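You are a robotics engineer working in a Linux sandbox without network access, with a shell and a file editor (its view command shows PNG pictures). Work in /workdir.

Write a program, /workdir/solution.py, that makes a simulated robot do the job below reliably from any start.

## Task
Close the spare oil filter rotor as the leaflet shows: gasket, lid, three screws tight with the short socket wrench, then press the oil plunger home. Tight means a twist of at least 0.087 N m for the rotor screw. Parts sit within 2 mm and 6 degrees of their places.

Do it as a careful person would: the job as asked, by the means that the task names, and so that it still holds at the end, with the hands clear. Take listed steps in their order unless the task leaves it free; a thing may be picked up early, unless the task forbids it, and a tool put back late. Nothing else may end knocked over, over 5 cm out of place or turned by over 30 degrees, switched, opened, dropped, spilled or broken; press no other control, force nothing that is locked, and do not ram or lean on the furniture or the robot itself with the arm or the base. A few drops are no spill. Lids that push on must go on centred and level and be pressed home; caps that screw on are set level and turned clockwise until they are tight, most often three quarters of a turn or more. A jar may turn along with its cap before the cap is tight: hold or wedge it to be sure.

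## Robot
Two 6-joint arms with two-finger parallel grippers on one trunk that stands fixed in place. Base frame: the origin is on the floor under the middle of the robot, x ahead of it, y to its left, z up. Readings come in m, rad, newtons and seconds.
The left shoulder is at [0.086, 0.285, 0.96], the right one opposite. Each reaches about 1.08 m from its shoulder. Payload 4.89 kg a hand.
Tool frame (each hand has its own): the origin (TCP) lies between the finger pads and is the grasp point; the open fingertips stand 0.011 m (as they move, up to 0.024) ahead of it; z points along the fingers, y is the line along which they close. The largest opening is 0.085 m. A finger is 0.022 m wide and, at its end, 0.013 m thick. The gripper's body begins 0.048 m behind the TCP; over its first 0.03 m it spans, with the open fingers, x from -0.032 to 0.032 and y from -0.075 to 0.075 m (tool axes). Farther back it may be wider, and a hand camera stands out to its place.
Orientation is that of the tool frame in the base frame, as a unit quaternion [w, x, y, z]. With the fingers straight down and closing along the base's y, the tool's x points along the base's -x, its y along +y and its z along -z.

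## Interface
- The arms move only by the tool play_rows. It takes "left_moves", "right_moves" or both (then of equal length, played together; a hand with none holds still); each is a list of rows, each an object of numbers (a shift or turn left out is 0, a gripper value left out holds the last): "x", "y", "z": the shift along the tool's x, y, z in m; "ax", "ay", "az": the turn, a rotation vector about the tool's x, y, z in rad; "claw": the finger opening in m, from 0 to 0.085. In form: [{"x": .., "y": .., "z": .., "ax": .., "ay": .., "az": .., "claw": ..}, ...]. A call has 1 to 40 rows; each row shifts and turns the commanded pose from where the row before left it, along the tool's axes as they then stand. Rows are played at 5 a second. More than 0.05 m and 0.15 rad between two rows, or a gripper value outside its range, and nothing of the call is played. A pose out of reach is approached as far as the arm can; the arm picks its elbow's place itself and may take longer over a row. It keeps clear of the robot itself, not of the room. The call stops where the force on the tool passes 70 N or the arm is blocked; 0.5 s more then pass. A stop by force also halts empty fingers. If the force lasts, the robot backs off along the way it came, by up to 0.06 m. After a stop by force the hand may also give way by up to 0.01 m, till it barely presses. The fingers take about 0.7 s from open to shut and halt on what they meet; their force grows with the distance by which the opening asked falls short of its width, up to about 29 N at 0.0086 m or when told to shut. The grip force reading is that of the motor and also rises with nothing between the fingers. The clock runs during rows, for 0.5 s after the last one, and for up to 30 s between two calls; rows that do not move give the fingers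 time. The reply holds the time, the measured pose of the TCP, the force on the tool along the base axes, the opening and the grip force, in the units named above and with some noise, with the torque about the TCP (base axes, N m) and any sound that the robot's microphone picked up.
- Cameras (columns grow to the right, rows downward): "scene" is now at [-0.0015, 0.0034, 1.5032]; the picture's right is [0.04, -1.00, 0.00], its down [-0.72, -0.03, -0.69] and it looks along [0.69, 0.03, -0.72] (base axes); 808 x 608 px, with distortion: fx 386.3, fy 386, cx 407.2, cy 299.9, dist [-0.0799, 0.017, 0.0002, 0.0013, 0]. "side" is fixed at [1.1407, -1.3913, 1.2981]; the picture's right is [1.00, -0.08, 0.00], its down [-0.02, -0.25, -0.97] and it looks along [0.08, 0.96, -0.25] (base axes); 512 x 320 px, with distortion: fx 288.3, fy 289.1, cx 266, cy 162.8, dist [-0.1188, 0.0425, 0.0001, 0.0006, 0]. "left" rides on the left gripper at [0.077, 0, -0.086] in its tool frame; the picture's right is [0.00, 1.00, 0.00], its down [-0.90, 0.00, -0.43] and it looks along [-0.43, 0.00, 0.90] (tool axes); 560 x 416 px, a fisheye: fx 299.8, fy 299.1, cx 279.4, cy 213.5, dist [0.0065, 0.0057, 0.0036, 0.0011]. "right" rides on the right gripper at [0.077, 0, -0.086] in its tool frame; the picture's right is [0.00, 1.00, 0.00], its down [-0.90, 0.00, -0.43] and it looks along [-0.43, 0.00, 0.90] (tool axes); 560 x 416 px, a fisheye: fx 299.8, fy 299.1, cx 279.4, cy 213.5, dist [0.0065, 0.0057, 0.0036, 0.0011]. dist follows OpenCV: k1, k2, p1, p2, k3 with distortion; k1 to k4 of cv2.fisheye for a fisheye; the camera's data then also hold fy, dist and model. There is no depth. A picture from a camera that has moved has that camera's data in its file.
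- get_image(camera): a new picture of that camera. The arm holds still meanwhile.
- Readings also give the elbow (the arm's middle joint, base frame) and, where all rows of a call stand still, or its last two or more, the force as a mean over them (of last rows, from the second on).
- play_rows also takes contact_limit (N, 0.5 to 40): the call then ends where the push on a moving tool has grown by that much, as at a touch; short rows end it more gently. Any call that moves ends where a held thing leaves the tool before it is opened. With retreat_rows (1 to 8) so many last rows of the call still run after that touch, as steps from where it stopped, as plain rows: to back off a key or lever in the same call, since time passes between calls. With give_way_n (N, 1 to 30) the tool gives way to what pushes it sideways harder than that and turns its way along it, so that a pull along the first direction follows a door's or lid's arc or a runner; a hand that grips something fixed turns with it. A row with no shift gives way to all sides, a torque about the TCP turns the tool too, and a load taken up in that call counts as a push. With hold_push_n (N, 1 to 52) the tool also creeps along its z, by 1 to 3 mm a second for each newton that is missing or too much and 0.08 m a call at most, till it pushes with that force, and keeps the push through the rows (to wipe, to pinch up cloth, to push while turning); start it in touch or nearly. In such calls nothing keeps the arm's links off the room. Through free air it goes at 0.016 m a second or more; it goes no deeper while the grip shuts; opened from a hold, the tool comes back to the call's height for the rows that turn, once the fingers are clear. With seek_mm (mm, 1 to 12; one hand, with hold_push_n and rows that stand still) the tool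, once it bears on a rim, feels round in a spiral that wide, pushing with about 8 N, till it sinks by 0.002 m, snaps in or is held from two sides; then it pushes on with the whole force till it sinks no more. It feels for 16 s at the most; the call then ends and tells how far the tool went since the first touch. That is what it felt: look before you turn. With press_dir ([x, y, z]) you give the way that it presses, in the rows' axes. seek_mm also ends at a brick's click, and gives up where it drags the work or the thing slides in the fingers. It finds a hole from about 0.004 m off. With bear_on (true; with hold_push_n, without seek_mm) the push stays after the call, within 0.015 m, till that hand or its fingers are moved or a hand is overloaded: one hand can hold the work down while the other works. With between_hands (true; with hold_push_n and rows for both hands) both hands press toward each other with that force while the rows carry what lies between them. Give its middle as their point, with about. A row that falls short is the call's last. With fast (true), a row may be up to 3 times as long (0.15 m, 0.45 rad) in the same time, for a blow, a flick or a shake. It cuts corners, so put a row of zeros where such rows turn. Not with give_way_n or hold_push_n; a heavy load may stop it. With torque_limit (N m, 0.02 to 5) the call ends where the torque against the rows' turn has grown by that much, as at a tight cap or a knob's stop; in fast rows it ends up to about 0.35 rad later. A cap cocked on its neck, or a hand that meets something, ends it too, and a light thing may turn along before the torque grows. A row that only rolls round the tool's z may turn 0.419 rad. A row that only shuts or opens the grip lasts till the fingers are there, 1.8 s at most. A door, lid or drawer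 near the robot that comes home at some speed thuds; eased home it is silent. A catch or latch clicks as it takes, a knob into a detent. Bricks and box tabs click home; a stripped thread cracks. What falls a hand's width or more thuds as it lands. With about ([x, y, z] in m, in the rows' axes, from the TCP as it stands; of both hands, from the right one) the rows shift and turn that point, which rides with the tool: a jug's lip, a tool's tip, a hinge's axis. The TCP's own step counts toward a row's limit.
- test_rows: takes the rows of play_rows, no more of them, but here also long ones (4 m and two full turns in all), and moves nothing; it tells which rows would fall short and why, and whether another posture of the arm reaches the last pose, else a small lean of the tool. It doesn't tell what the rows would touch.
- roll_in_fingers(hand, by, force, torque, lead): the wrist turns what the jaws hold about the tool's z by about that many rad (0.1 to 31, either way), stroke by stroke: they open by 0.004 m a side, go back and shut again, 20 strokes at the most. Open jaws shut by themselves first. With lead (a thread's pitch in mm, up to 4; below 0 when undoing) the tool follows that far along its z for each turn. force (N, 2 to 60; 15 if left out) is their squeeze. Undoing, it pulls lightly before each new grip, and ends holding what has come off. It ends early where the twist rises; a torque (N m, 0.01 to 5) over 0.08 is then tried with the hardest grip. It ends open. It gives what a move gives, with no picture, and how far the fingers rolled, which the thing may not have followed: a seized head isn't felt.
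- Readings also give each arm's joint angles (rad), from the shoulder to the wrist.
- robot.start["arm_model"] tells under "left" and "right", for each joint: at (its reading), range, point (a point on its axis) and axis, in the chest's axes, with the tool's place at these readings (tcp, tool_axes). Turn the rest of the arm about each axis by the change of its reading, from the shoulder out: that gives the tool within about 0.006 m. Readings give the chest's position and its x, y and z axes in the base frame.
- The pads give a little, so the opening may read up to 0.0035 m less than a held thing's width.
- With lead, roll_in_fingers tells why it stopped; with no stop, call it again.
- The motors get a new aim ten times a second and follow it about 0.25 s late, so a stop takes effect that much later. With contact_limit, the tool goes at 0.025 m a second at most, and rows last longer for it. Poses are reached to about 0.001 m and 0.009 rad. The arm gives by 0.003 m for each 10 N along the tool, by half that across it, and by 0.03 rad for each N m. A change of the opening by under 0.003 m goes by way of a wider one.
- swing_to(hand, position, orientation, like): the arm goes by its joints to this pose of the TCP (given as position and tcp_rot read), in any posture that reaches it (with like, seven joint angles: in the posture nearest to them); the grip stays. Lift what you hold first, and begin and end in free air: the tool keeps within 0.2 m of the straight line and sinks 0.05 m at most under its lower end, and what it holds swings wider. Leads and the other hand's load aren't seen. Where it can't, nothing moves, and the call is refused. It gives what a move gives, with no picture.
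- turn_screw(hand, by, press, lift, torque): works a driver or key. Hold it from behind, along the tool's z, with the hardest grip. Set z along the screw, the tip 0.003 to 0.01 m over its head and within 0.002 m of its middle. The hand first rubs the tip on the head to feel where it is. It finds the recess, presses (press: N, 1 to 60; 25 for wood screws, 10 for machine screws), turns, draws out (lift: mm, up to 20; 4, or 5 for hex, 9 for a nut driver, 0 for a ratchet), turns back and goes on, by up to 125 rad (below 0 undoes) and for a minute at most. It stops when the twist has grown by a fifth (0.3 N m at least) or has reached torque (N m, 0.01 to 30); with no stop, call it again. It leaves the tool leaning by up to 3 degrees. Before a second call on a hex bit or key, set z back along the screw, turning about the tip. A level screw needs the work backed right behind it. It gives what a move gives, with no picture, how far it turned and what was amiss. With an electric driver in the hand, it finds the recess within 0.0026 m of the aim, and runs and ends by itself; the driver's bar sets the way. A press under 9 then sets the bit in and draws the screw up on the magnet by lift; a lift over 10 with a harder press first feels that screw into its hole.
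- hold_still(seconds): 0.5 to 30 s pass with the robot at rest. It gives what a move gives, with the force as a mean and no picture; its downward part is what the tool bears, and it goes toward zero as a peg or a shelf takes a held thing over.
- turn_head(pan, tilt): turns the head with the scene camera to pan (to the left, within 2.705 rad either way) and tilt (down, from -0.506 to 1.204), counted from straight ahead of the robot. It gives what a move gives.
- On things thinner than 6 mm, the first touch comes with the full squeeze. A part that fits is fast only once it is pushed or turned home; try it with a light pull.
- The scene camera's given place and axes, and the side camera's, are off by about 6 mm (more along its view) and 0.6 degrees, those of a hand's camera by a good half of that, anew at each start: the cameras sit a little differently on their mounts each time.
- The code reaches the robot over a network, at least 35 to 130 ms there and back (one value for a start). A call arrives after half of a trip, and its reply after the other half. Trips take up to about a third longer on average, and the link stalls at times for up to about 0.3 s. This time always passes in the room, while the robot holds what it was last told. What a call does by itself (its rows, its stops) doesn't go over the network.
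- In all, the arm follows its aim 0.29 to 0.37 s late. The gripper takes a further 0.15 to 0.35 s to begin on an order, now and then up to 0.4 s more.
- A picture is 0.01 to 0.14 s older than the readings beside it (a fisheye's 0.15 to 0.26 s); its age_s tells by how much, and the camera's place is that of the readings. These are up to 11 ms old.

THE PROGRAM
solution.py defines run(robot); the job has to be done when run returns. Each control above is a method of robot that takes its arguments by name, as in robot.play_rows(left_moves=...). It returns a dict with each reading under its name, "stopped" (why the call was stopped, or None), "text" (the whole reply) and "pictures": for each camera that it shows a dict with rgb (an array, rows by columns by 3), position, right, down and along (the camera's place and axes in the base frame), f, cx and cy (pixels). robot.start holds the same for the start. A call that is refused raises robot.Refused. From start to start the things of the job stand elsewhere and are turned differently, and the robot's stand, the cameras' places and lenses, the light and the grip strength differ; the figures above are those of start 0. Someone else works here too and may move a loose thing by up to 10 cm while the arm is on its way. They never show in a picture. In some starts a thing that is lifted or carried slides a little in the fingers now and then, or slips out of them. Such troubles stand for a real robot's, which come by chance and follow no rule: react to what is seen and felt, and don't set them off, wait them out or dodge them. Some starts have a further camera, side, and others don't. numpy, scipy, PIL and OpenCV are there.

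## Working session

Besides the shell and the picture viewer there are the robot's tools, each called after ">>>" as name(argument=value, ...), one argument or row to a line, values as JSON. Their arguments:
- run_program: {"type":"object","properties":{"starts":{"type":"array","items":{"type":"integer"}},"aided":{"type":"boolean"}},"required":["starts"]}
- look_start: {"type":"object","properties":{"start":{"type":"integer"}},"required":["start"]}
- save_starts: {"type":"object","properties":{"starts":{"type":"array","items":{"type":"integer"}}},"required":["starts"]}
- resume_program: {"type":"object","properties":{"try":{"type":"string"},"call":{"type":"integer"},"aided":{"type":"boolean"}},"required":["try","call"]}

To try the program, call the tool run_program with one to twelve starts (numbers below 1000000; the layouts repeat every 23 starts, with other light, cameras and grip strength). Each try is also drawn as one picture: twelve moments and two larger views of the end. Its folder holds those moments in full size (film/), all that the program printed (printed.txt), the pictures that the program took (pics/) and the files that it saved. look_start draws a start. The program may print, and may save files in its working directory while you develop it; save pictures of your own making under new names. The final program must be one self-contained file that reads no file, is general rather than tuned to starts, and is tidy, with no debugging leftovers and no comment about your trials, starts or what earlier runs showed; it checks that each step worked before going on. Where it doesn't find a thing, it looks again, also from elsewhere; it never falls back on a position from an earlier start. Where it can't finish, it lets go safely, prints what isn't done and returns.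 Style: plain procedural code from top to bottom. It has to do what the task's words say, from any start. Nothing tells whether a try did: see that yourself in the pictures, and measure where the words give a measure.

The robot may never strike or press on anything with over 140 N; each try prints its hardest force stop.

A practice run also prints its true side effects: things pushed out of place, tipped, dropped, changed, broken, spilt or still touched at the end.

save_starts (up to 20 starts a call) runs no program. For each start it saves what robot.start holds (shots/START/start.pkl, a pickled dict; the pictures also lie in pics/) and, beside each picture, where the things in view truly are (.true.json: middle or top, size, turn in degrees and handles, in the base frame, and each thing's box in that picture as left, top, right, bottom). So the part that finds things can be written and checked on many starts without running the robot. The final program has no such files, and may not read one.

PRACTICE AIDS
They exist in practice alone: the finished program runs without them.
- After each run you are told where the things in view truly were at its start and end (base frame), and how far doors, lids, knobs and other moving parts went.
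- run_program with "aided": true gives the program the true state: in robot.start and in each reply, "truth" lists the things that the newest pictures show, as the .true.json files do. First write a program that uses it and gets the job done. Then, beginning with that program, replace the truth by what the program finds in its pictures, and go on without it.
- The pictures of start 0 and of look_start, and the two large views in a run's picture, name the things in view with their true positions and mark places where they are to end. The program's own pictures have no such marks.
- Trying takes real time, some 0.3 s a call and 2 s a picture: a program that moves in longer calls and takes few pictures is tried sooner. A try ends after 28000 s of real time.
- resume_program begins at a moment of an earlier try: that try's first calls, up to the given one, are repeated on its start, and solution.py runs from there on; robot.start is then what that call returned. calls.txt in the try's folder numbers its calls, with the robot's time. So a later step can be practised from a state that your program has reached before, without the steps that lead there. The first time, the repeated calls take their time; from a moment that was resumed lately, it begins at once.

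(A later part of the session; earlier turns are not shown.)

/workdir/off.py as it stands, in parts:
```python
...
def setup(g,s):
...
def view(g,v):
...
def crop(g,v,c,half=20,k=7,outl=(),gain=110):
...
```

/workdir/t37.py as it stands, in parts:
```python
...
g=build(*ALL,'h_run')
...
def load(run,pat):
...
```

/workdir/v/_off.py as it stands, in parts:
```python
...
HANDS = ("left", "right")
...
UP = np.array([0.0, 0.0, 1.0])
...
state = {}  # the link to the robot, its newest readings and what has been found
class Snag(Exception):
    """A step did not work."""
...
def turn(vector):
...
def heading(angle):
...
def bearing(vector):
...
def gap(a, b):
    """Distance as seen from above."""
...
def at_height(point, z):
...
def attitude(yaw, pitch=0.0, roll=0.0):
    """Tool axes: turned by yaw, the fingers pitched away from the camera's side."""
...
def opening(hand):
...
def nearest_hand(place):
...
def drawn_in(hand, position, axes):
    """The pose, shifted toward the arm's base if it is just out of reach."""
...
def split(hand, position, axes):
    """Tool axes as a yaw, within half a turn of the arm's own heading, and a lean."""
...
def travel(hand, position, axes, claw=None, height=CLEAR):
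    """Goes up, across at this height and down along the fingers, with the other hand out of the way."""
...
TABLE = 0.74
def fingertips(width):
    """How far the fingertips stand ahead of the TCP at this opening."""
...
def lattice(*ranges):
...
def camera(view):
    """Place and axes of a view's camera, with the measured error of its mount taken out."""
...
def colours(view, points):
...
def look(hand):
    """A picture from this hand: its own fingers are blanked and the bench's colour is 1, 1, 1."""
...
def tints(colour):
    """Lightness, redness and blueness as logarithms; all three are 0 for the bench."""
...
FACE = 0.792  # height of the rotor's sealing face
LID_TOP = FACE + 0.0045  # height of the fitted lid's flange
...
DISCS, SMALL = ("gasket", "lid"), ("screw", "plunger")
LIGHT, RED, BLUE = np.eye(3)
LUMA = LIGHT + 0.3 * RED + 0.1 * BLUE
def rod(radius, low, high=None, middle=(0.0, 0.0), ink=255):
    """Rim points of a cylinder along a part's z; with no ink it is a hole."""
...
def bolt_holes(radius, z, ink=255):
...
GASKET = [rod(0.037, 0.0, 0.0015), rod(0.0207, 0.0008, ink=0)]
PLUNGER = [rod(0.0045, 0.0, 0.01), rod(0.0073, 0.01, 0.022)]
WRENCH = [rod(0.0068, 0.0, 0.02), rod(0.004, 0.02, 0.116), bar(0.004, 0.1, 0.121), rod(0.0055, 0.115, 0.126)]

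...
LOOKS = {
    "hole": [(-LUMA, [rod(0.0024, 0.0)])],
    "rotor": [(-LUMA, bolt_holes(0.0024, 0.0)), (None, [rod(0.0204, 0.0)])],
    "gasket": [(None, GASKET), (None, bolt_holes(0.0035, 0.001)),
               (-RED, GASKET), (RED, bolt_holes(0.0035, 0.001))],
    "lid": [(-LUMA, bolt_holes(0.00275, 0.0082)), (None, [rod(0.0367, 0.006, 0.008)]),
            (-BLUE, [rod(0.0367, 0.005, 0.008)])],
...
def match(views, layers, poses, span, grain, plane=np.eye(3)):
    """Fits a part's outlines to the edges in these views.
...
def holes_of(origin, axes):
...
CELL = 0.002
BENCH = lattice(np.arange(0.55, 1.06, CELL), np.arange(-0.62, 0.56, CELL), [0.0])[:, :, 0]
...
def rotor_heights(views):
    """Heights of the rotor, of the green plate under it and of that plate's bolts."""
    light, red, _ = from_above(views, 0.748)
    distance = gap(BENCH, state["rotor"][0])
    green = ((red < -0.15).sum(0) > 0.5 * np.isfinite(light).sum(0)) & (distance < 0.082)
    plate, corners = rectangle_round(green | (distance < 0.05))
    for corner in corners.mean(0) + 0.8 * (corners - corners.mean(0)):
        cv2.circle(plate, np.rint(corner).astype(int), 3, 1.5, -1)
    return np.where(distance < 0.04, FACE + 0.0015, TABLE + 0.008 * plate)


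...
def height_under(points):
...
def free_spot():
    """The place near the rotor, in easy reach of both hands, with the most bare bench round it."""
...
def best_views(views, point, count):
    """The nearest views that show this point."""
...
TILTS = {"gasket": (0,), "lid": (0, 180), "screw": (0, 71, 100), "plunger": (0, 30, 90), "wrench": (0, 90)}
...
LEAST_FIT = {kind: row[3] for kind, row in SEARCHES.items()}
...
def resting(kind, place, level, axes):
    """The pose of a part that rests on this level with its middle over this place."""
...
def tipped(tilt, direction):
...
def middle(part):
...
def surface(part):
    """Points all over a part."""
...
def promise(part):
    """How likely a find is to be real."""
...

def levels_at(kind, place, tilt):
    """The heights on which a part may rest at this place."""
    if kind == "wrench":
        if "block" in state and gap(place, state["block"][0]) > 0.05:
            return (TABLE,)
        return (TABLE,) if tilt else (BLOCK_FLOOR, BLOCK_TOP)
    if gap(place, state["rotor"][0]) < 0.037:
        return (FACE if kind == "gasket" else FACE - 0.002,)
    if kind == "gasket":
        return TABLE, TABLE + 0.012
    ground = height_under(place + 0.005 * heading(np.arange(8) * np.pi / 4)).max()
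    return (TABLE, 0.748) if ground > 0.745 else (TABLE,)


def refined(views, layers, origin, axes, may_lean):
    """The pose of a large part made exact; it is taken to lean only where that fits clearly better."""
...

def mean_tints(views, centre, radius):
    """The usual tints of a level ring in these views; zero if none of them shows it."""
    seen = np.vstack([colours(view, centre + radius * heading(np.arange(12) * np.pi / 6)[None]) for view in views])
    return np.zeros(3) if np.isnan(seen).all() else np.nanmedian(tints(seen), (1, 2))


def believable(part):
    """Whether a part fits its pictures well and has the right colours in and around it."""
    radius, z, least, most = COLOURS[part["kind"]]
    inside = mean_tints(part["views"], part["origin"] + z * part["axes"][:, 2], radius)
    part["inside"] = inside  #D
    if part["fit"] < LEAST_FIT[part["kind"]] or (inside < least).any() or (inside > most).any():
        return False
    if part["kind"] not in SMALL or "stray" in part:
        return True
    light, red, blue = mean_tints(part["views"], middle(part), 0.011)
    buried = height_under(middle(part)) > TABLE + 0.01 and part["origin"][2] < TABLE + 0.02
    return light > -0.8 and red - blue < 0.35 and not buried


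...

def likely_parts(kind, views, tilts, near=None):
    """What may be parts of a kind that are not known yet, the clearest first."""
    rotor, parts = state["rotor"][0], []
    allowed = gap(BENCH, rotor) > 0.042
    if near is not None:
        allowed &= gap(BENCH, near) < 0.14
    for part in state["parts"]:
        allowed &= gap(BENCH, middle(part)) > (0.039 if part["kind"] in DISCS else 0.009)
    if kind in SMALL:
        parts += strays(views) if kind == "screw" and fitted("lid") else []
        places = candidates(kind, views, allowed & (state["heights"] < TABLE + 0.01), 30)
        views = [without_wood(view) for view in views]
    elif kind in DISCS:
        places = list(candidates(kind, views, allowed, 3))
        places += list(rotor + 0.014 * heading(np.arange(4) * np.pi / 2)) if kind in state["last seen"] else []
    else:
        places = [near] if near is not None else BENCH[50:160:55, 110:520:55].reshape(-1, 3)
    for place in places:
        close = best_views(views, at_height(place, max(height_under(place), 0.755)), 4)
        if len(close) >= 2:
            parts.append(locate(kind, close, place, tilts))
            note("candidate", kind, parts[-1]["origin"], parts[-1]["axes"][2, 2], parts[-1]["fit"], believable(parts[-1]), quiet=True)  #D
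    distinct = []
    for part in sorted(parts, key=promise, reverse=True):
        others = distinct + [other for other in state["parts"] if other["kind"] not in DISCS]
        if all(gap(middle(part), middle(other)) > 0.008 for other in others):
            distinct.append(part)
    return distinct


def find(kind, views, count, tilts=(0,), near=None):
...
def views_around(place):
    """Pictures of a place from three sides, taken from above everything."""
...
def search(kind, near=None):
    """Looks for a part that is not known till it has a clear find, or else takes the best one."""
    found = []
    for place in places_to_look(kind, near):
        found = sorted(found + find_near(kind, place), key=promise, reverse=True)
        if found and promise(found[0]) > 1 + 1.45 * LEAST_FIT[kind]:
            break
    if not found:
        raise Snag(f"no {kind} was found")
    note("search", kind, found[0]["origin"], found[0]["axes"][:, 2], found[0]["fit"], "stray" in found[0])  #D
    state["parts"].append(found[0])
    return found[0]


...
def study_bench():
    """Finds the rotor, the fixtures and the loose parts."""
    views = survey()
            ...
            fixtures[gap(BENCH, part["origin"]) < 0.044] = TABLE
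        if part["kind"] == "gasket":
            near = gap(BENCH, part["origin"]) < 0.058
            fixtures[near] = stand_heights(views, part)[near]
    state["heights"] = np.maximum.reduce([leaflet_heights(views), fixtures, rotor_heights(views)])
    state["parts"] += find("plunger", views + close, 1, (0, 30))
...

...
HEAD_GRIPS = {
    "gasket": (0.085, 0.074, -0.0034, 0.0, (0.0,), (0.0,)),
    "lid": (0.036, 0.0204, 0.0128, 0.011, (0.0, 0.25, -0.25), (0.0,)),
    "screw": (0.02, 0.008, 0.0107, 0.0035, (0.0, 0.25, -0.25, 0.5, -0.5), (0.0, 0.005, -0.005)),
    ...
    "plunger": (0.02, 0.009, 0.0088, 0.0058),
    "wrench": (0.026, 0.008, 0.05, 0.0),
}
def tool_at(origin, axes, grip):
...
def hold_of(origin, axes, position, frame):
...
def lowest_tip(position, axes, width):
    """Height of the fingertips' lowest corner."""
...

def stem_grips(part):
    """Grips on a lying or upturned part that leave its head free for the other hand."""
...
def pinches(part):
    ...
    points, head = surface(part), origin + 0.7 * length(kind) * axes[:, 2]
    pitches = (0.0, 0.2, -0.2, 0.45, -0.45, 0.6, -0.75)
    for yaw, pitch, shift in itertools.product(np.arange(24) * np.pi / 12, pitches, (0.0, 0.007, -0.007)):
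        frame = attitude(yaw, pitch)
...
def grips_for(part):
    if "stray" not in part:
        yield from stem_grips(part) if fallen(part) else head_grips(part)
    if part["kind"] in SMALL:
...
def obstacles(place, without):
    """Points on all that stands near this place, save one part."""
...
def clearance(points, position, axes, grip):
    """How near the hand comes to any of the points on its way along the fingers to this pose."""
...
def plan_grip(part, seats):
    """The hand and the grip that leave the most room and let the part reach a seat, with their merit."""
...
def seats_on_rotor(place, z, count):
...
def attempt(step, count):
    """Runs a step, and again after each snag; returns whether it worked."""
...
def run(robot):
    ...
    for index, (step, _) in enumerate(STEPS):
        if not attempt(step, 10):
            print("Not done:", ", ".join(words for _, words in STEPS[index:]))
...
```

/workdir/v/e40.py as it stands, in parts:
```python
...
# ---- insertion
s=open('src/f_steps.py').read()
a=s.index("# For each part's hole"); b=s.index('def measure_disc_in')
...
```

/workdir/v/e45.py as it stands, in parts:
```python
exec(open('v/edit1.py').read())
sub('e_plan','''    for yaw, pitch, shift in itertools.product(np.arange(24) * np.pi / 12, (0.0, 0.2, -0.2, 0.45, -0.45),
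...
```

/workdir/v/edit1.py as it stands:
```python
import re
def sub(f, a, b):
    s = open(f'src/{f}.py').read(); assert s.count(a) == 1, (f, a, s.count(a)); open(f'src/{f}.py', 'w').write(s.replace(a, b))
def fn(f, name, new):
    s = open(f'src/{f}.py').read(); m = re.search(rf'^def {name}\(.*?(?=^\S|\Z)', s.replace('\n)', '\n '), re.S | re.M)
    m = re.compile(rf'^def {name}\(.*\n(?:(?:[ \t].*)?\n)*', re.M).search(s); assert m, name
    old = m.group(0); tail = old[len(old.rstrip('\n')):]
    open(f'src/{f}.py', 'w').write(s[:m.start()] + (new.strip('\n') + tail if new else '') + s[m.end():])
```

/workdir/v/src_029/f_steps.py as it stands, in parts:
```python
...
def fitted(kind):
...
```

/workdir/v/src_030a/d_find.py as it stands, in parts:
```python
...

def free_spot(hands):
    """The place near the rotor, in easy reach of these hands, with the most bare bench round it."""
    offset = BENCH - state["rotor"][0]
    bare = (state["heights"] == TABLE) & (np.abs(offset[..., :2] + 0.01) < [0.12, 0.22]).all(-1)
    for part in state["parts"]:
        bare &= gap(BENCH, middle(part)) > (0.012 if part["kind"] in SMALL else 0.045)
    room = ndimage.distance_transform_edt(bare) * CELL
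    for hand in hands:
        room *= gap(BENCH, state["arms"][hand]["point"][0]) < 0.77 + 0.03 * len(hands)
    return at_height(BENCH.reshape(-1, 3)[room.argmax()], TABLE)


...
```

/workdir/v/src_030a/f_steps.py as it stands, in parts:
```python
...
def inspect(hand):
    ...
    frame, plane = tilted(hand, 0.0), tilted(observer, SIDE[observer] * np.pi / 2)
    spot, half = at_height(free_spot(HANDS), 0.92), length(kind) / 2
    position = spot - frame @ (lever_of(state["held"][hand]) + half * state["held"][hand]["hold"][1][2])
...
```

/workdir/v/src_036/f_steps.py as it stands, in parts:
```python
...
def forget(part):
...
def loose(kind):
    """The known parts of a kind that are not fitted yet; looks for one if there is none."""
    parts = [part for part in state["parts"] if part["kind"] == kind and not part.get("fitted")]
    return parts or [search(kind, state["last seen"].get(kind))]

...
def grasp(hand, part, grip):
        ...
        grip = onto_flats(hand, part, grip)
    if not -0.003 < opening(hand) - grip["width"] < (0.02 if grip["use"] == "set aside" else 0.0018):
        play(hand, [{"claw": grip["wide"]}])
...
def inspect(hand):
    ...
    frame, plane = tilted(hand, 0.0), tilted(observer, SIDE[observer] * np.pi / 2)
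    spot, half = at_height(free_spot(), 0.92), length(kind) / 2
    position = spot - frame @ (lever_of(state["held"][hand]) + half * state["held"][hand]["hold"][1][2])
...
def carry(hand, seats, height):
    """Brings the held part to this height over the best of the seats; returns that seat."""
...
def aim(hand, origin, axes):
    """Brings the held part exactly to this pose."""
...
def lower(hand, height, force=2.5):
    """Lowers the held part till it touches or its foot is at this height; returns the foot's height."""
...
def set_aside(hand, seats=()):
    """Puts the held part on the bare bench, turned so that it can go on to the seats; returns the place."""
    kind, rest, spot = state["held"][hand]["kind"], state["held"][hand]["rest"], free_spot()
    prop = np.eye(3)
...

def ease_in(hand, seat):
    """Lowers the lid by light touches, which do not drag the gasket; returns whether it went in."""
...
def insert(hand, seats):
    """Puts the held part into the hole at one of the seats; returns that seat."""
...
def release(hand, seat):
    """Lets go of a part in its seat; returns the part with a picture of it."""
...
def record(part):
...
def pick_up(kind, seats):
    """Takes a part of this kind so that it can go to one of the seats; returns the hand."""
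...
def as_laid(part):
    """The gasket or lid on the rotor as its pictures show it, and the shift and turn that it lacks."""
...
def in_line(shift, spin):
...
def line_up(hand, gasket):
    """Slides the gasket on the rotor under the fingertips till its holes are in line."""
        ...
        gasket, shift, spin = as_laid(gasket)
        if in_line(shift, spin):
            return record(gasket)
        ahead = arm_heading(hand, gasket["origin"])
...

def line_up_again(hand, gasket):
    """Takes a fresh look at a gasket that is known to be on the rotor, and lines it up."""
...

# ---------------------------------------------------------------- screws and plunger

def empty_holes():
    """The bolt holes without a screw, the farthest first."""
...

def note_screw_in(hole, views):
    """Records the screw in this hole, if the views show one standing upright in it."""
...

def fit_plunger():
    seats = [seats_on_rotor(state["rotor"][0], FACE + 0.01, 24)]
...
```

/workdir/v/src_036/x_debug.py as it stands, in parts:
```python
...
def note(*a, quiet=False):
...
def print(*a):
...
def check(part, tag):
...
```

View /workdir/v/sock.png

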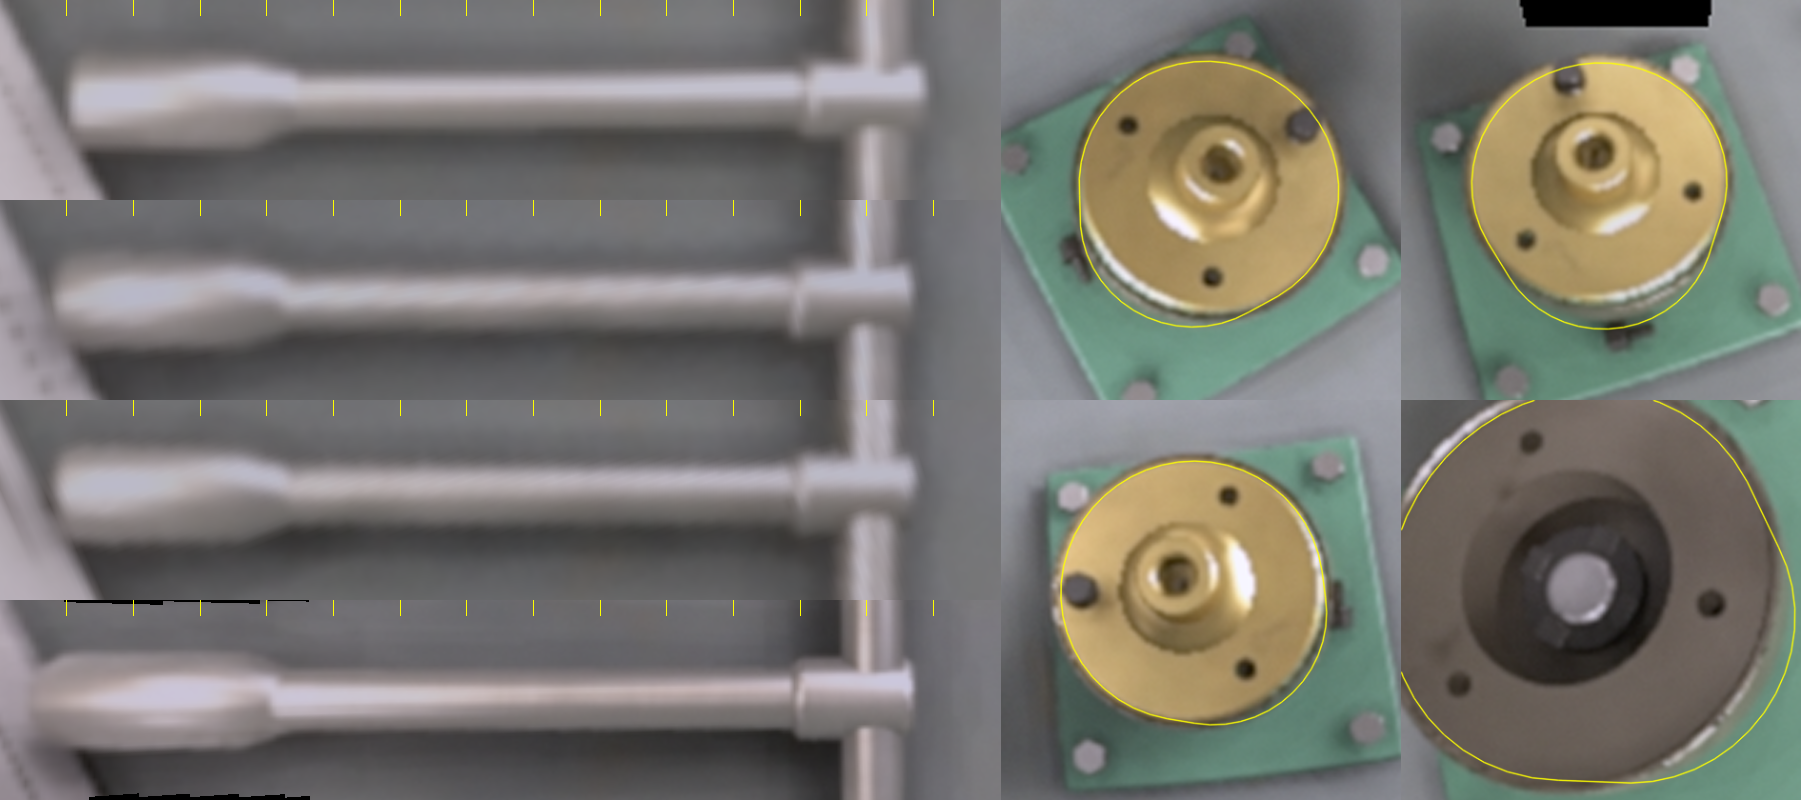

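```bash
cd /workdir; cat > v/e46.py <<'E'
exec(open('v/edit1.py').read())
sub('c_match','rod(0.0068, 0.0, 0.02), rod(0.004, 0.02, 0.116)','rod(0.0068, 0.0, 0.029), rod(0.004, 0.029, 0.116)')
sub('c_match','''    "lid": [(-LUMA, bolt_holes(0.00275, 0.0082))''','''    "gasket outline": [(None, GASKET), (-RED, GASKET)],
    "lid": [(-LUMA, bolt_holes(0.00275, 0.0082))''')
sub('d_find','np.where(distance < 0.04, FACE','np.where(distance < 0.0372, FACE')
fn('d_find','free_spot','''def free_spot(hands):
    """The place with the most bare bench round it, in easy reach of these hands and away from the edges."""
    offset = BENCH - state["rotor"][0]
    bare = (state["heights"] == TABLE) & (np.abs(offset[..., :2] - [0.02, -0.08]) < [0.11, 0.32]).all(-1)
    for part in state["parts"]:
        bare &= gap(BENCH, middle(part)) > (0.012 if part["kind"] in SMALL else 0.045)
    room = ndimage.distance_transform_edt(bare) * CELL
    for hand in hands:
        room *= gap(BENCH, state["arms"][hand]["point"][0]) < 0.83
    return at_height(BENCH.reshape(-1, 3)[room.argmax()], TABLE)
''')
sub('d_find','''def likely_parts(''','''def gaskets_on_edge(views):
    """What may be a gasket that leans steeply against the rotor."""
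    for angle in np.arange(12) * np.pi / 6:
        place = state["rotor"][0] + 0.048 * heading(angle)
        close = best_views(views, place, 4)
        if len(close) >= 2:
            poses = [resting("gasket", place, 0.746, tipped(tilt, angle + aside))
                     for tilt in (48, 60, 72) for aside in np.pi / 2 + np.array([-0.17, 0.0, 0.17])]
            origin, axes, fit = match(close, LOOKS["gasket outline"], poses, 0.012, 0.0008)
            note("on edge", origin, axes[:, 2], fit, quiet=True)  #D
            if fit > 0.7 * LEAST_FIT["gasket"]:
                origin, axes, fit = refined(close, LOOKS["gasket outline"], origin, axes, True)
                yield dict(kind="gasket", origin=origin, axes=axes, fit=fit - 0.1, views=close)


def likely_parts(''')
sub('d_find','''        places += list(rotor + 0.014 * heading(np.arange(4) * np.pi / 2)) if kind in state["last seen"] else []
''','''        if kind in state["last seen"]:
            places += list(rotor + 0.014 * heading(np.arange(4) * np.pi / 2))
            parts += gaskets_on_edge(views) if kind == "gasket" else []
''')
sub('e_plan','''    "gasket": (0.085, 0.074, -0.0034, 0.0, (0.0,), (0.0,)),
''','')
sub('e_plan','"wrench": (0.026, 0.008, 0.05, 0.0)','"wrench": (0.028, 0.0136, 0.026, 0.0)')
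sub('e_plan','''def stem_grips(part):''','''def gasket_grips(part):
    """Grips across the whole gasket or only across its band, with the fingertips under both edges."""
    origin, axes = part["origin"], part["axes"]
    spans = (-0.037, 0.085, 1), (0.0175, 0.03, 1), (0.0175, 0.03, -1)
    depths = (0.0034, 0.007) if "gasket" in state["last seen"] else (0.0034,)
    for spoke, (inner, wide, side), rolled, depth in itertools.product(
            heading(np.arange(24) * np.pi / 12) @ axes.T, spans, (0, 1), depths):
        frame = attitude(bearing(side * spoke) - np.pi / 2, 0.0, rolled * side * np.arcsin(spoke[2]))
        edges = np.outer((inner, 0.037), spoke) @ frame
        width = np.ptp(edges[:, 1])
        position = origin + frame @ [0.0, edges[:, 1].mean(), edges[:, 2].max() + depth - fingertips(width)]
        lift = max(TABLE - 0.0005 - lowest_tip(position, frame, width), 0.0)
        steep = frame[:, 2] @ axes[:, 2] > -0.92
        if lift < depth + 0.0003 and abs(spoke[2]) < 0.3:
            yield dict(kind="gasket", use="set aside" if steep else "fit", rest=axes if steep else np.eye(3),
                       hold=hold_of(origin, axes, position + lift * UP, frame), wide=wide, width=width,
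                       cost=0.006 * (inner > 0) + 0.3 * np.ptp(edges[:, 2]) + lift - depth)


def stem_grips(part):''')
sub('e_plan','pitches, (0.0, 0.007, -0.007)):','pitches, shifts):')
sub('e_plan','''    pitches = (0.0, 0.2, -0.2, 0.45, -0.45, 0.6, -0.75)
''','''    pitches, shifts = (0.0, 0.2, -0.2, 0.45, -0.45, 0.6, -0.75), (0.0, 0.006, -0.006, 0.009, -0.009)
''')
sub('e_plan','''    if "stray" not in part:
        yield from stem''','''    if part["kind"] == "gasket":
        yield from gasket_grips(part)
    elif "stray" not in part:
        yield from stem''')
sub('f_steps','at_height(free_spot(), 0.92)','at_height(free_spot(HANDS), 0.92)')
sub('f_steps','state["held"][hand]["rest"], free_spot()','state["held"][hand]["rest"], free_spot([hand])')
sub('f_steps','''    return parts or [search(kind''','''    return [part for part in parts if "stray" in part] or parts or [search(kind''')
sub('f_steps','''    if not -0.003 < opening(hand) - grip["width"] < (0.02 if grip["use"] == "set aside" else 0.0018):''','''    if not -0.003 < opening(hand) - grip["width"] < (0.02 if grip["use"] == "set aside" else 0.0018):''')
fn('f_steps','in_line','''def in_line(shift, spin, slack):
    return gap(shift, 0.0) < slack and abs(spin) < 0.028
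''')
sub('f_steps','''        if in_line(shift, spin):
            return record(gasket)''','''        if in_line(shift, spin, 0.0015):
            return record(gasket)''')
s=open('src/f_steps.py').read()
a=s.index('def line_up_again'); b=s.index('# ---------------------------------------------------------------- screws and plunger')
s=s[:a]+'''def on_rotor(part, reach):
    return gap(part["origin"], state["rotor"][0]) < reach and part["origin"][2] > FACE - 0.02


def fit_gasket():
    centre = state["rotor"][0]
    if not state["held"] and on_rotor(loose("gasket")[0], 0.026):
        hand, gasket = nearest_hand(centre), loose("gasket")[0]
        forget(gasket)
        travel(hand, *drawn_in(hand, gasket["origin"] + 0.06 * UP, attitude(0.0)), claw=0.085)
        return line_up(hand, dict(gasket, views=[look(hand)]))
    hand = pick_up("gasket", [seats_on_rotor(centre, FACE + 0.025, 3)])
    below = lowest_tip(*state["held"][hand]["hold"], state["held"][hand]["width"])
    origin, axes = carry(hand, [seats_on_rotor(centre, FACE + 0.0031 - min(below, -0.0034), 3)], 0.018)
    aim(hand, origin + 0.01 * UP, axes)
    aim(hand, at_height(origin, lower(hand, origin[2])), axes)
    line_up(hand, release(hand, (centre, axes)))


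def check_gasket():
    """A snag with the lid may have shifted the gasket, so this uncovers it and lines it up anew."""
    if not state["held"] and on_rotor(loose("lid")[0], 0.07):
        pick_up("lid", [])
    empty_hands()
    for gasket in fitted("gasket"):
        gasket["fitted"] = False
    fit_gasket()


def fit_lid():
    if state["again"]:
        check_gasket()
    seats = [seats_on_rotor(state["rotor"][0], FACE - 0.004, 3)]
    hand = pick_up("lid", seats)
    lid, shift, spin = as_laid(release(hand, insert(hand, seats)))
    if not in_line(shift, spin, 0.0022):
        state["parts"].append(lid)
        raise Snag("the lid's holes are not in line")
    record(lid)


'''+s[b:]
open('src/f_steps.py','w').write(s)
sub('f_steps','''def ease_in(hand, seat):''','''def empty_hands():
    for hand, grip in list(state["held"].items()):
        search(grip["kind"], set_aside(hand))


def ease_in(hand, seat):''')
E
python3 v/e46.py && grep -n "line_up_again\|free_spot" src/[a-h]_*.py
cat > t38.py <<'E'
from t37 import *
# single-view check of a freshly set screw
import re
for run in sorted(glob.glob('runs/035_*'))+sorted(glob.glob('runs/036_*')):
    run=run[5:]
    try: E=load(run,'fit_screws')
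    except IndexError: continue
    out=[]
    for l in open(f'runs/{run}/log.txt'):
        if 'check screw set' in l:
            p=int(re.search(r' p(\d+)\]',l).group(1)); c=np.array(eval(l.split()[-1])); v=view(g,E[p-1])
            hole=min(holes_of(*state['rotor']),key=lambda h:gap(h,c))
            o,a,fit=match([v],LOOKS['screw'],[(hole,np.eye(3))],0.003,0.0003)
            bare=match([v],LOOKS['hole'],[(at_height(hole,LID_TOP),np.eye(3))],0.002,0.0003)[2]
            out.append(f'{fit:.2f}/{bare:.2f}/{gap(o,hole)*1e3:.1f}'+('' if fit>0.3 and bare<1.8*fit and gap(o,hole)<0.0013 else ' NO'))
    print(run,*out,sep='   ')
E
python3 t38.py
```

```text
src/d_find.py:106:def free_spot(hands):
src/f_steps.py:95:    spot, half = at_height(free_spot(HANDS), 0.92), length(kind) / 2
src/f_steps.py:197:    kind, rest, spot = state["held"][hand]["kind"], state["held"][hand]["rest"], free_spot([hand])
035_start78   0.54/0.61/0.7   0.39/0.52/0.5   0.52/0.77/0.1
035_start79   0.63/0.68/0.1   0.60/0.60/0.2   0.63/0.66/0.6
035_start80   0.54/0.59/0.4   0.62/0.73/0.3   0.55/0.43/0.9
035_start81   0.61/0.75/0.3   0.48/0.49/0.7   0.52/0.59/0.5
035_start82   0.67/0.76/0.3   0.60/0.78/0.7   0.55/0.45/0.5
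035_start83   0.59/0.75/0.3   0.61/0.73/0.8   0.49/0.50/0.9
035_start84   0.48/0.41/0.4   0.49/0.74/0.4   0.41/0.43/1.3
035_start85   0.65/0.73/0.2   0.45/0.46/1.1   0.35/0.60/1.2
035_start86   0.52/0.67/0.3   0.44/0.39/0.5   0.35/0.36/0.5
035_start87   0.55/0.52/0.7   0.42/0.34/0.7   0.51/0.61/0.3
035_start88   0.57/0.73/0.6   0.56/0.72/0.3   0.54/0.55/0.3
035_start89   0.62/0.75/0.2   0.61/0.62/0.4   0.63/0.77/0.3
036_start41   0.30/0.40/2.8 NO   0.42/0.48/1.0   0.18/0.42/3.6 NO
036_start42   0.56/0.68/0.2   0.61/0.76/0.1   0.53/0.59/0.8
036_start90   0.63/0.68/0.2   0.51/0.56/0.7
036_start91   0.55/0.56/0.3   0.62/0.76/0.5   0.65/0.75/0.2
036_start93   0.09/0.58/3.3 NO   0.39/0.59/0.8   0.35/0.54/0.9
036_start96   0.55/0.49/0.4
036_start99   0.49/0.65/0.9   0.64/0.79/0.6   0.51/0.44/0.3
```

```bash
cd /workdir; cat > v/e47.py <<'E'
exec(open('v/edit1.py').read())
s=open('src/f_steps.py').read()
a=s.index('def note_screw_in'); b=s.index('def fit_plunger')
s=s[:a]+'''def screw_stands_in(hole, views):
    origin, _, fit = match(views, LOOKS["screw"], [(hole, np.eye(3))], 0.003, 0.0003)
    bare = match(views, LOOKS["hole"], [(at_height(hole, LID_TOP), np.eye(3))], 0.002, 0.0003)[2]
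    note("in hole?", (origin - hole)[:2] * 1e3, round(fit, 2), round(bare, 2))  #D
    return fit > LEAST_FIT["screw"] and bare < 1.8 * fit and gap(origin, hole) < 0.0016


def check_screws():
    """After a snag: a screw may stand in its hole after all, or lie in the way of the next one."""
    centre = state["rotor"][0]
    views = views_around(centre)
    for hole in empty_holes():
        if screw_stands_in(hole, views):
            record(dict(kind="screw", origin=hole, axes=np.eye(3)))
    if sum(part["kind"] == "screw" for part in state["parts"]) < 3:
        state["parts"] += filter(beyond_doubt, find("screw", views, 1, TILTS["screw"], centre))
        check(state["parts"][-1], "noted")  #D


def fit_screws():
    if state["again"] and not state["held"]:
        check_screws()
    while empty_holes():
        seats = [seats_on_rotor(hole, FACE, 24) for hole in empty_holes()]
        hand = pick_up("screw", seats)
        screw = release(hand, insert(hand, seats))
        if not screw_stands_in(screw["origin"], screw["views"]):
            raise Snag("a screw does not stand in its hole")
        record(screw)
        note("screw done")  #D


'''+s[b:]
open('src/f_steps.py','w').write(s)
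sub('d_find','''def levels_at(''','''def beyond_doubt(part):
    return promise(part) > 1 + 1.45 * LEAST_FIT[part["kind"]]


def levels_at(''')
sub('d_find','if found and promise(found[0]) > 1 + 1.45 * LEAST_FIT[kind]:','if found and beyond_doubt(found[0]):')
sub('h_run','attempt(step, 10)','attempt(step, 16)')
E
python3 v/e47.py; cat > t39.py <<'E'
from t37 import *
import collections,time
# steep gasket in 95, and plans for the real leaning cases
E=load('036_start95','fit_gasket'); state['parts']=[dict(p,views=[]) for p in state['parts']]
g['note']=lambda *a,**k: print(*[np.round(x,3) if not isinstance(x,str) else x for x in a]) if a[0] in('on edge','candidate') else None
print([ (t['centre'],t['tilt'],t['yaw']) for t in E[32]['truth'] if 'gasket' in t['name']])
t=time.time(); f=find('gasket',[view(g,E[i]) for i in (30,31,32)],1,(0,),state['last seen']['gasket']); print(time.time()-t)
for p in f:
    print(p['origin'],p['axes'][:,2],p['fit']); state['parts'].append(p); t=time.time()
    m,h,grip=plan_grip(p,[seats_on_rotor(state['rotor'][0],FACE+0.025,3)]); print(m,h,grip and (grip['use'],grip['width'],tool_at(p['origin'],p['axes'],grip)),time.time()-t)
E
python3 t39.py
```

```text
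[([0.728, 0.021, 0.773], 61, 14.0)]
on edge [ 0.778 -0.022  0.781] [ 0.951 -0.     0.309] 0.209
on edge [ 0.768 -0.018  0.778] [0.812 0.3   0.5  ] 0.134
on edge [ 0.75  -0.001  0.773] [0.257 0.697 0.669] 0.103
on edge [0.729 0.019 0.778] [-0.147  0.854  0.5  ] 0.327
on edge [0.722 0.016 0.778] [-0.3    0.812  0.5  ] 0.235
on edge [ 0.706 -0.018  0.773] [-0.697  0.257  0.669] 0.095
on edge [ 0.692 -0.042  0.781] [-0.951  0.     0.309] 0.154
on edge [ 0.704 -0.044  0.778] [-0.812 -0.3    0.5  ] 0.119
on edge [ 0.721 -0.059  0.773] [-0.257 -0.697  0.669] 0.093
on edge [ 0.747 -0.072  0.781] [-0.    -0.951  0.309] 0.127
on edge [ 0.75  -0.059  0.773] [ 0.257 -0.697  0.669] 0.104
on edge [ 0.769 -0.045  0.778] [ 0.812 -0.3    0.5  ] 0.126Traceback (most recent call last):
  File "/workdir/t39.py", line 7, in <module>
    t=time.time(); f=find('gasket',[view(g,E[i]) for i in (30,31,32)],1,(0,),state['last seen']['gasket']); print(time.time()-t)
                     ~~~~^^^^^^^^^^^^^^^^^^^^^^^^^^^^^^^^^^^^^^^^^^^^^^^^^^^^^^^^^^^^^^^^^^^^^^^^^^^^^^^^^
  File "v/_off.py", line 851, in find
    return [part for part in likely_parts(kind, views, tilts, near)[:count] if believable(part)]
                             ~~~~~~~~~~~~^^^^^^^^^^^^^^^^^^^^^^^^^^
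  File "v/_off.py", line 841, in likely_parts
    note("candidate", kind, parts[-1]["origin"], parts[-1]["axes"][2, 2], parts[-1]["fit"], believable(parts[-1]), quiet=True)  #D
    ~~~~^^^^^^^^^^^^^^^^^^^^^^^^^^^^^^^^^^^^^^^^^^^^^^^^^^^^^^^^^^^^^^^^^^^^^^^^^^^^^^^^^^^^^^^^^^^^^^^^^^^^^^^^^^^^^^^^^^^^^^
  File "/workdir/t39.py", line 5, in <lambda>
    g['note']=lambda *a,**k: print(*[np.round(x,3) if not isinstance(x,str) else x for x in a]) if a[0] in('on edge','candidate') else None
                                     ~~~~~~~~^^^^^
    return _wrapfunc(a, 'round', decimals=decimals, out=out)
    return _wrapit(obj, method, *args, **kwds)
    result = getattr(arr, method)(*args, **kwds)
numpy._core._exceptions._UFuncOutputCastingError: Cannot cast ufunc 'multiply' output from dtype('float64') to dtype('bool') with casting rule 'same_kind'
```

```bash
cd /workdir; cat > t39.py <<'E'
from t37 import *
import collections,time
np.set_printoptions(precision=3,suppress=True)
E=load('036_start95','fit_gasket'); state['parts']=[dict(p,views=[]) for p in state['parts']]
t=time.time(); L=likely_parts('gasket',[view(g,E[i]) for i in (30,31,32)],(0,),state['last seen']['gasket']); print(time.time()-t)
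for p in L: print(p['origin'],p['axes'][:,2],round(p['fit'],3),believable(p),p['inside'])
for p in L[:1]:
    state['parts'].append(p); t=time.time()
    m,h,grip=plan_grip(p,[seats_on_rotor(state['rotor'][0],FACE+0.025,3)]); print(m,h,grip and (grip['use'],grip['width'],tool_at(p['origin'],p['axes'],grip)),time.time()-t)
# leaning gaskets round the stand and the plate
ST={**pickle.load(open('v/study0.pkl','rb')),**pickle.load(open('v/study1.pkl','rb'))}
def lean(c,rng):
    ring=(lattice(np.array([0.021,0.029,0.037]),np.arange(48)*np.pi/24)); ring=(ring[...,:1]*heading(ring[...,1])).reshape(-1,3)
    best=None
    for tilt in range(0,30):
        for way in np.arange(24)*np.pi/12 if tilt else [0]:
            A=tipped(tilt,way); P=c+ring@A.T; z=(np.where(height_under(P)>0.7505,np.maximum(height_under(P),0.752),height_under(P))-(P[:,2]-c[2])).max()
            if best is None or z<best[0]-1e-5: best=(z,A,tilt)
    return at_height(c,best[0]),best[1],best[2]
def one(s):
    rng=np.random.default_rng(s); setup(g,s); state.update(ST[s],held={},misses=[]); state['last seen']={'gasket':0}
    gk=[p for p in state['parts'] if p['kind']=='gasket'][0]; rest=[p for p in state['parts'] if p is not gk]; out=[]
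    for k in range(6):
        c=gk['origin']+rng.uniform(0.1,0.65)*(state['rotor'][0]-gk['origin'])+rng.normal(size=3)*0.012
        if gap(c,state['rotor'][0])<0.072: continue
        o,A,tilt=lean(c,rng); part=dict(kind='gasket',origin=o,axes=A); state['parts']=rest+[part]
        m,h,grip=plan_grip(part,[seats_on_rotor(state['rotor'][0],FACE+0.025,3)])
        if grip is None: out.append((s,tilt,'none')); continue
        tool=tool_at(o,A,grip); room=clearance(obstacles(middle(part),part),*tool,grip)
        p,F=grip['hold']; tips=[(p+F@[0,sg*grip['width']/2,fingertips(grip['width'])])[2] for sg in (1,-1)]
        out.append((s,tilt,'band' if grip['width']<0.03 else 'whole',round(room*1e3),round(-max(tips)*1e3,1),round(-min(tips)*1e3,1)))
    return out
import multiprocessing as mp
with mp.Pool(2) as p: R=sum(p.map(one,range(0,23,2),1),[])
print(R)
E
time python3 t39.py
```

```text
2.011054515838623
[0.729 0.021 0.771] [-0.125  0.886  0.446] 0.365 False [-0.188 -0.001 -0.085]
[ 0.736 -0.029  0.792] [0. 0. 1.] 0.166 False [-0.305  0.133 -0.1  ]
[ 0.782 -0.018  0.766] [ 0.97  -0.005  0.242] 0.144 False [-0.203  0.009 -0.087]
0.0134735080294049 left ('set aside', np.float64(0.074), (array([0.73 , 0.021, 0.78 ]), array([[-0.169,  0.984, -0.059],
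       [ 0.986,  0.169, -0.01 ],
       [ 0.   , -0.06 , -0.998]]))) 0.21413803100585938
[(0, 12, 'whole', 15, np.float64(6.8), np.float64(6.8)), (0, 8, 'whole', 14, np.float64(3.9), np.float64(3.9)), (0, 4, 'whole', 12, np.float64(7.0), np.float64(7.0)), (0, 11, 'whole', 8, np.float64(5.0), np.float64(5.0)), (0, 0, 'whole', 5, np.float64(7.0), np.float64(7.0)), (2, 17, 'whole', 6, np.float64(6.7), np.float64(6.7)), (2, 4, 'band', 13, np.float64(7.0), np.float64(7.0)), (2, 0, 'whole', 4, np.float64(7.0), np.float64(7.0)), (2, 16, 'whole', 8, np.float64(6.7), np.float64(6.7)), (2, 14, 'whole', 3, np.float64(6.7), np.float64(6.7)), (4, 6, 'whole', 12, np.float64(6.1), np.float64(6.1)), (4, 8, 'whole', 15, np.float64(5.3), np.float64(5.3)), (4, 25, 'whole', 10, np.float64(5.3), np.float64(5.3)), (4, 4, 'whole', 17, np.float64(7.0), np.float64(7.0)), (4, 0, 'whole', 20, np.float64(7.0), np.float64(7.0)), (6, 10, 'whole', 16, np.float64(3.2), np.float64(3.2)), (6, 0, 'none'), (6, 0, 'whole', 8, np.float64(7.0), np.float64(7.0)), (8, 14, 'whole', 12, np.float64(6.8), np.float64(6.8)), (8, 0, 'whole', 0, np.float64(7.0), np.float64(7.0)), (8, 14, 'whole', 13, np.float64(6.8), np.float64(6.8)), (8, 13, 'whole', 13, np.float64(5.8), np.float64(5.8)), (10, 13, 'whole', 13, np.float64(6.8), np.float64(6.8)), (10, 13, 'whole', 13, np.float64(6.8), np.float64(6.8)), (10, 0, 'whole', 15, np.float64(7.0), np.float64(7.0)), (10, 0, 'whole', 1, np.float64(7.0), np.float64(7.0)), (10, 0, 'whole', 12, np.float64(7.0), np.float64(7.0)), (12, 17, 'whole', 7, np.float64(4.3), np.float64(4.3)), (12, 16, 'whole', 11, np.float64(6.7), np.float64(6.7)), (12, 17, 'whole', 5, np.float64(6.7), np.float64(6.7)), (12, 12, 'whole', 15, np.float64(5.7), np.float64(5.7)), (12, 0, 'whole', 13, np.float64(7.0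), np.float64(7.0)), (14, 15, 'band', 11, np.float64(5.1), np.float64(7.5)), (14, 0, 'whole', 2, np.float64(7.0), np.float64(7.0)), (14, 7, 'band', 20, np.float64(5.0), np.float64(5.0)), (14, 13, 'whole', 8, np.float64(6.8), np.float64(6.8)), (14, 12, 'whole', 1, np.float64(5.9), np.float64(5.9)), (16, 13, 'whole', -1, np.float64(5.8), np.float64(5.8)), (16, 13, 'whole', 3, np.float64(6.8), np.float64(6.8)), (16, 0, 'whole', 6, np.float64(7.0), np.float64(7.0)), (16, 4, 'whole', 12, np.float64(7.0), np.float64(7.0)), (16, 12, 'whole', 5, np.float64(3.3), np.float64(3.3)), (18, 0, 'whole', 7, np.float64(7.0), np.float64(7.0)), (18, 8, 'band', 12, np.float64(6.8), np.float64(8.1)), (18, 6, 'whole', 11, np.float64(6.4), np.float64(6.4)), (18, 0, 'whole', 12, np.float64(7.0), np.float64(7.0)), (18, 0, 'whole', 4, np.float64(7.0), np.float64(7.0)), (20, 16, 'whole', 4, np.float64(6.7), np.float64(6.7)), (20, 13, 'whole', 2, np.float64(6.8), np.float64(6.8)), (20, 3, 'band', 14, np.float64(7.0), np.float64(7.0)), (20, 14, 'whole', 8, np.float64(6.8), np.float64(6.8)), (20, 29, 'whole', 13, np.float64(6.1), np.float64(6.1)), (20, 8, 'band', 11, np.float64(6.9), np.float64(6.9)), (22, 13, 'whole', 11, np.float64(6.2), np.float64(6.2)), (22, 0, 'whole', 10, np.float64(7.0), np.float64(7.0)), (22, 0, 'whole', 11, np.float64(7.0), np.float64(7.0)), (22, 14, 'whole', 13, np.float64(6.2), np.float64(6.2)), (22, 12, 'whole', 13, np.float64(6.8), np.float64(6.8)), (22, 0, 'whole', 9, np.float64(7.0), np.float64(7.0))]
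real	0m20.117s
user	0m34.720s
sys	0m0.622s
```

```bash
cd /workdir; cat > v/e48.py <<'E'
exec(open('v/edit1.py').read())
fn('d_find','mean_tints','''def mean_tints(views, centre, radius, axes=np.eye(3)):
    """The usual tints of a ring in these views; zero if none of them shows it."""
    ring = centre + radius * heading(np.arange(12) * np.pi / 6) @ axes.T
    seen = np.vstack([colours(view, ring[None]) for view in views])
    return np.zeros(3) if np.isnan(seen).all() else np.nanmedian(tints(seen), (1, 2))
''')
sub('d_find','''    inside = mean_tints(part["views"], part["origin"] + z * part["axes"][:, 2], radius)''','''    plane = part["axes"] if part["kind"] in DISCS else np.eye(3)
    inside = mean_tints(part["views"], part["origin"] + z * part["axes"][:, 2], radius, plane)''')
sub('e_plan','depths = (0.0034, 0.007) if','depths = (0.001, 0.0034, 0.007) if')
E
python3 v/e48.py; python3 t39.py | head -3; cat > t40.py <<'E'
from t37 import *
import collections,time
np.set_printoptions(precision=3,suppress=True)
ST={**pickle.load(open('v/study0.pkl','rb')),**pickle.load(open('v/study1.pkl','rb'))}
def one(s):
    rng=np.random.default_rng(s); setup(g,s); state.update(ST[s],held={},misses=[]); state['last seen']={}
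    c,A=state['rotor']; state['heights']=np.where((gap(BENCH,c)>0.0372)&(gap(BENCH,c)<0.0401),0.748,state['heights'])
    spots0=[free_spot(h)[:2]-c[:2] for h in (HANDS,['left'],['right'])]
    rest=[p for p in state['parts'] if p['kind'] not in DISCS]+[dict(kind='lid',origin=at_height(c,FACE-0.004),axes=A,fitted=True)]
    state['parts']=rest; spots=[free_spot(h)[:2]-c[:2] for h in (HANDS,['left'],['right'])]; out=[]
    seats=[seats_on_rotor(hole,FACE,24) for hole in holes_of(*state['rotor'])]
    for k in range(6):
        a=rng.random()*7; r=rng.uniform(0.040,0.047); o,B=resting('screw',c+r*heading(a),0.748,tipped(rng.choice([71,100]),a+rng.choice([0,np.pi])+rng.normal()*0.4))
        part=dict(kind='screw',origin=o,axes=B)
        if gap(surface(part),c).min()<0.0335: continue
        state['parts']=rest+[part]; m,h,grip=plan_grip(part,seats)
        out.append((round(np.degrees(a)%360),round(r*1e3),grip['use'][:3]+str(round(1e3*clearance(obstacles(middle(part),part),*tool_at(o,B,grip),grip))) if grip else 'NONE'))
    state['parts']=[p for p in rest if p['kind']!='wrench']; w=[]
    for h in HANDS:
        spot=free_spot([h]); best=[]
        for yaw in np.arange(12)*np.pi/6:
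            o,B=resting('wrench',spot,TABLE,turn(UP*yaw)@tipped(90,0.0)); part=dict(kind='wrench',origin=o,axes=B)
            best.append(plan_grip(part,[])[0]-(height_under(surface(part))>TABLE).mean())
        w.append(sum(b>0 for b in best))
    return f'{s} {c[:2]} '+' '.join(str(x) for x in spots0[1:]+spots)+f' {w} {out}'
import multiprocessing as mp
with mp.Pool(2) as p: print(*p.map(one,range(0,23,2),1),sep='\n')
E
time python3 t40.py
```

```text
1.9447205066680908
[0.729 0.021 0.771] [-0.125  0.886  0.446] 0.365 True [-0.254 -0.452 -0.19 ]
[ 0.736 -0.029  0.792] [0. 0. 1.] 0.166 False [-0.305  0.133 -0.1  ]
0 [0.735 0.071] [0.027 0.109] [-0.005 -0.315] [-0.007 -0.097] [0.047 0.135] [-0.005 -0.315] [np.int64(12), np.int64(9)] [(255, 42, 'set1'), (326, 46, 'set-2'), (218, 47, 'set-1'), (344, 40, 'set0'), (346, 44, 'set1'), (11, 41, 'set1')]
2 [0.735 0.069] [0.035 0.115] [-0.001 -0.313] [ 0.021 -0.099] [0.047 0.137] [-0.001 -0.313] [np.int64(12), np.int64(9)] [(105, 42, 'set1'), (241, 45, 'set-1'), (110, 45, 'set-1'), (174, 45, 'set1'), (28, 45, 'set-1'), (139, 44, 'set-1')]
4 [0.734 0.07 ] [0.012 0.102] [-0.002 -0.314] [-0.014 -0.09 ] [0.046 0.136] [-0.002 -0.314] [np.int64(12), np.int64(10)] [(18, 44, 'set-2'), (244, 43, 'set-1'), (350, 44, 'set1'), (173, 46, 'set1'), (29, 47, 'set-2'), (283, 47, 'set0')]
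6 [0.736 0.02 ] [0.004 0.096] [-0.002 -0.314] [-0.008 -0.092] [0.046 0.136] [-0.002 -0.314] [np.int64(12), np.int64(11)] [(216, 42, 'NONE'), (270, 42, 'set1'), (21, 46, 'set-2'), (332, 45, 'set-1'), (341, 43, 'set-2'), (75, 43, 'set0')]
8 [ 0.735 -0.031] [0.011 0.101] [ 0.007 -0.315] [-0.001  0.093] [0.047 0.137] [ 0.007 -0.315] [np.int64(12), np.int64(9)] [(131, 47, 'set-1'), (349, 43, 'set1'), (43, 43, 'NONE'), (74, 41, 'set-1'), (103, 44, 'set1'), (6, 41, 'set1')]
10 [0.735 0.119] [0.055 0.129] [-0.003 -0.315] [-0.001 -0.141] [0.047 0.137] [-0.003 -0.315] [np.int64(12), np.int64(12)] [(23, 41, 'set-1'), (206, 41, 'set-2'), (171, 47, 'set1'), (231, 45, 'set-2'), (58, 45, 'set-2'), (91, 46, 'set0')]
12 [0.785 0.069] [0.029 0.113] [-0.001 -0.313] [-0.019 -0.085] [0.047 0.139] [-0.001 -0.313] [np.int64(12), np.int64(9)] [(101, 47, 'set0'), (140, 42, 'NONE'), (359, 46, 'set1'), (43, 42, 'set-1'), (188, 46, 'set0'), (269, 47, 'set1')]
14 [0.734 0.07 ] [0.06  0.124] [-0.002 -0.312] [ 0.01  -0.112] [0.048 0.136] [-0.002 -0.312] [np.int64(12), np.int64(9)] [(333, 43, 'set-1'), (257, 44, 'NONE'), (187, 44, 'set1'), (259, 45, 'NONE'), (92, 45, 'set1'), (186, 46, 'set1')]
16 [0.785 0.119] [ 0.001 -0.101] [ 0.027 -0.319] [-0.011 -0.121] [0.047 0.151] [ 0.027 -0.319] [np.int64(12), np.int64(8)] [(227, 43, 'set-2'), (18, 46, 'set-1'), (62, 45, 'set-1'), (266, 41, 'set0'), (23, 42, 'set-1')]
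18 [0.786 0.019] [-0.008  0.091] [-0.002 -0.313] [-0.07  -0.073] [0.036 0.127] [-0.002 -0.313] [np.int64(3), np.int64(9)] [(160, 45, 'set0'), (29, 44, 'set-1'), (191, 41, 'set1'), (4, 46, 'set1'), (296, 45, 'set-1'), (51, 44, 'set-1')]
20 [ 0.736 -0.03 ] [0.04  0.182] [ 0.066 -0.306] [-0.024  0.084] [0.03 0.17] [ 0.066 -0.306] [np.int64(4), np.int64(6)] [(112, 43, 'set-2'), (164, 41, 'set-2'), (278, 43, 'set1'), (121, 41, 'set-2'), (326, 40, 'set-2'), (188, 44, 'set0')]
22 [ 0.735 -0.081] [0.061 0.123] [-0.029 -0.339] [0.021 0.111] [0.047 0.137] [-0.029 -0.339] [np.int64(12), np.int64(11)] [(147, 41, 'set-2'), (184, 47, 'set0'), (21, 44, 'set-1'), (191, 42, 'set1'), (169, 41, 'set0'), (156, 41, 'set-1')]Exception ignored on flushing sys.stdout:
BrokenPipeError: [Errno 32] Broken pipe

real	1m15.420s
user	2m20.964s
sys	0m1.942s
```

```bash
cd /workdir; cat > t41.py <<'E'
from t37 import *
E=load('035_start80','fit_screws'); c=state['rotor'][0]; ims=[]
for i in (1,3,8,13):
    v=view(g,E[i]); d=np.linalg.norm(camera(v)[0]-c); half=int(0.065/d*300)
    ims.append(cv2.resize(crop(g,v,at_height(c,0.77),half,max(1,int(450/half/2+1)),[([(0,[rod(0.037,0.748),rod(0.037,0.792)])],at_height(c,0),np.eye(3),(255,255,0)),([(0,[rod(0.034,0.748)])],at_height(c,0),np.eye(3),(255,0,0))]),(450,450)))
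cv2.imwrite('v/wall.png',np.hstack(ims)[...,::-1])
E
python3 t41.py
```

```text
(no output)
```

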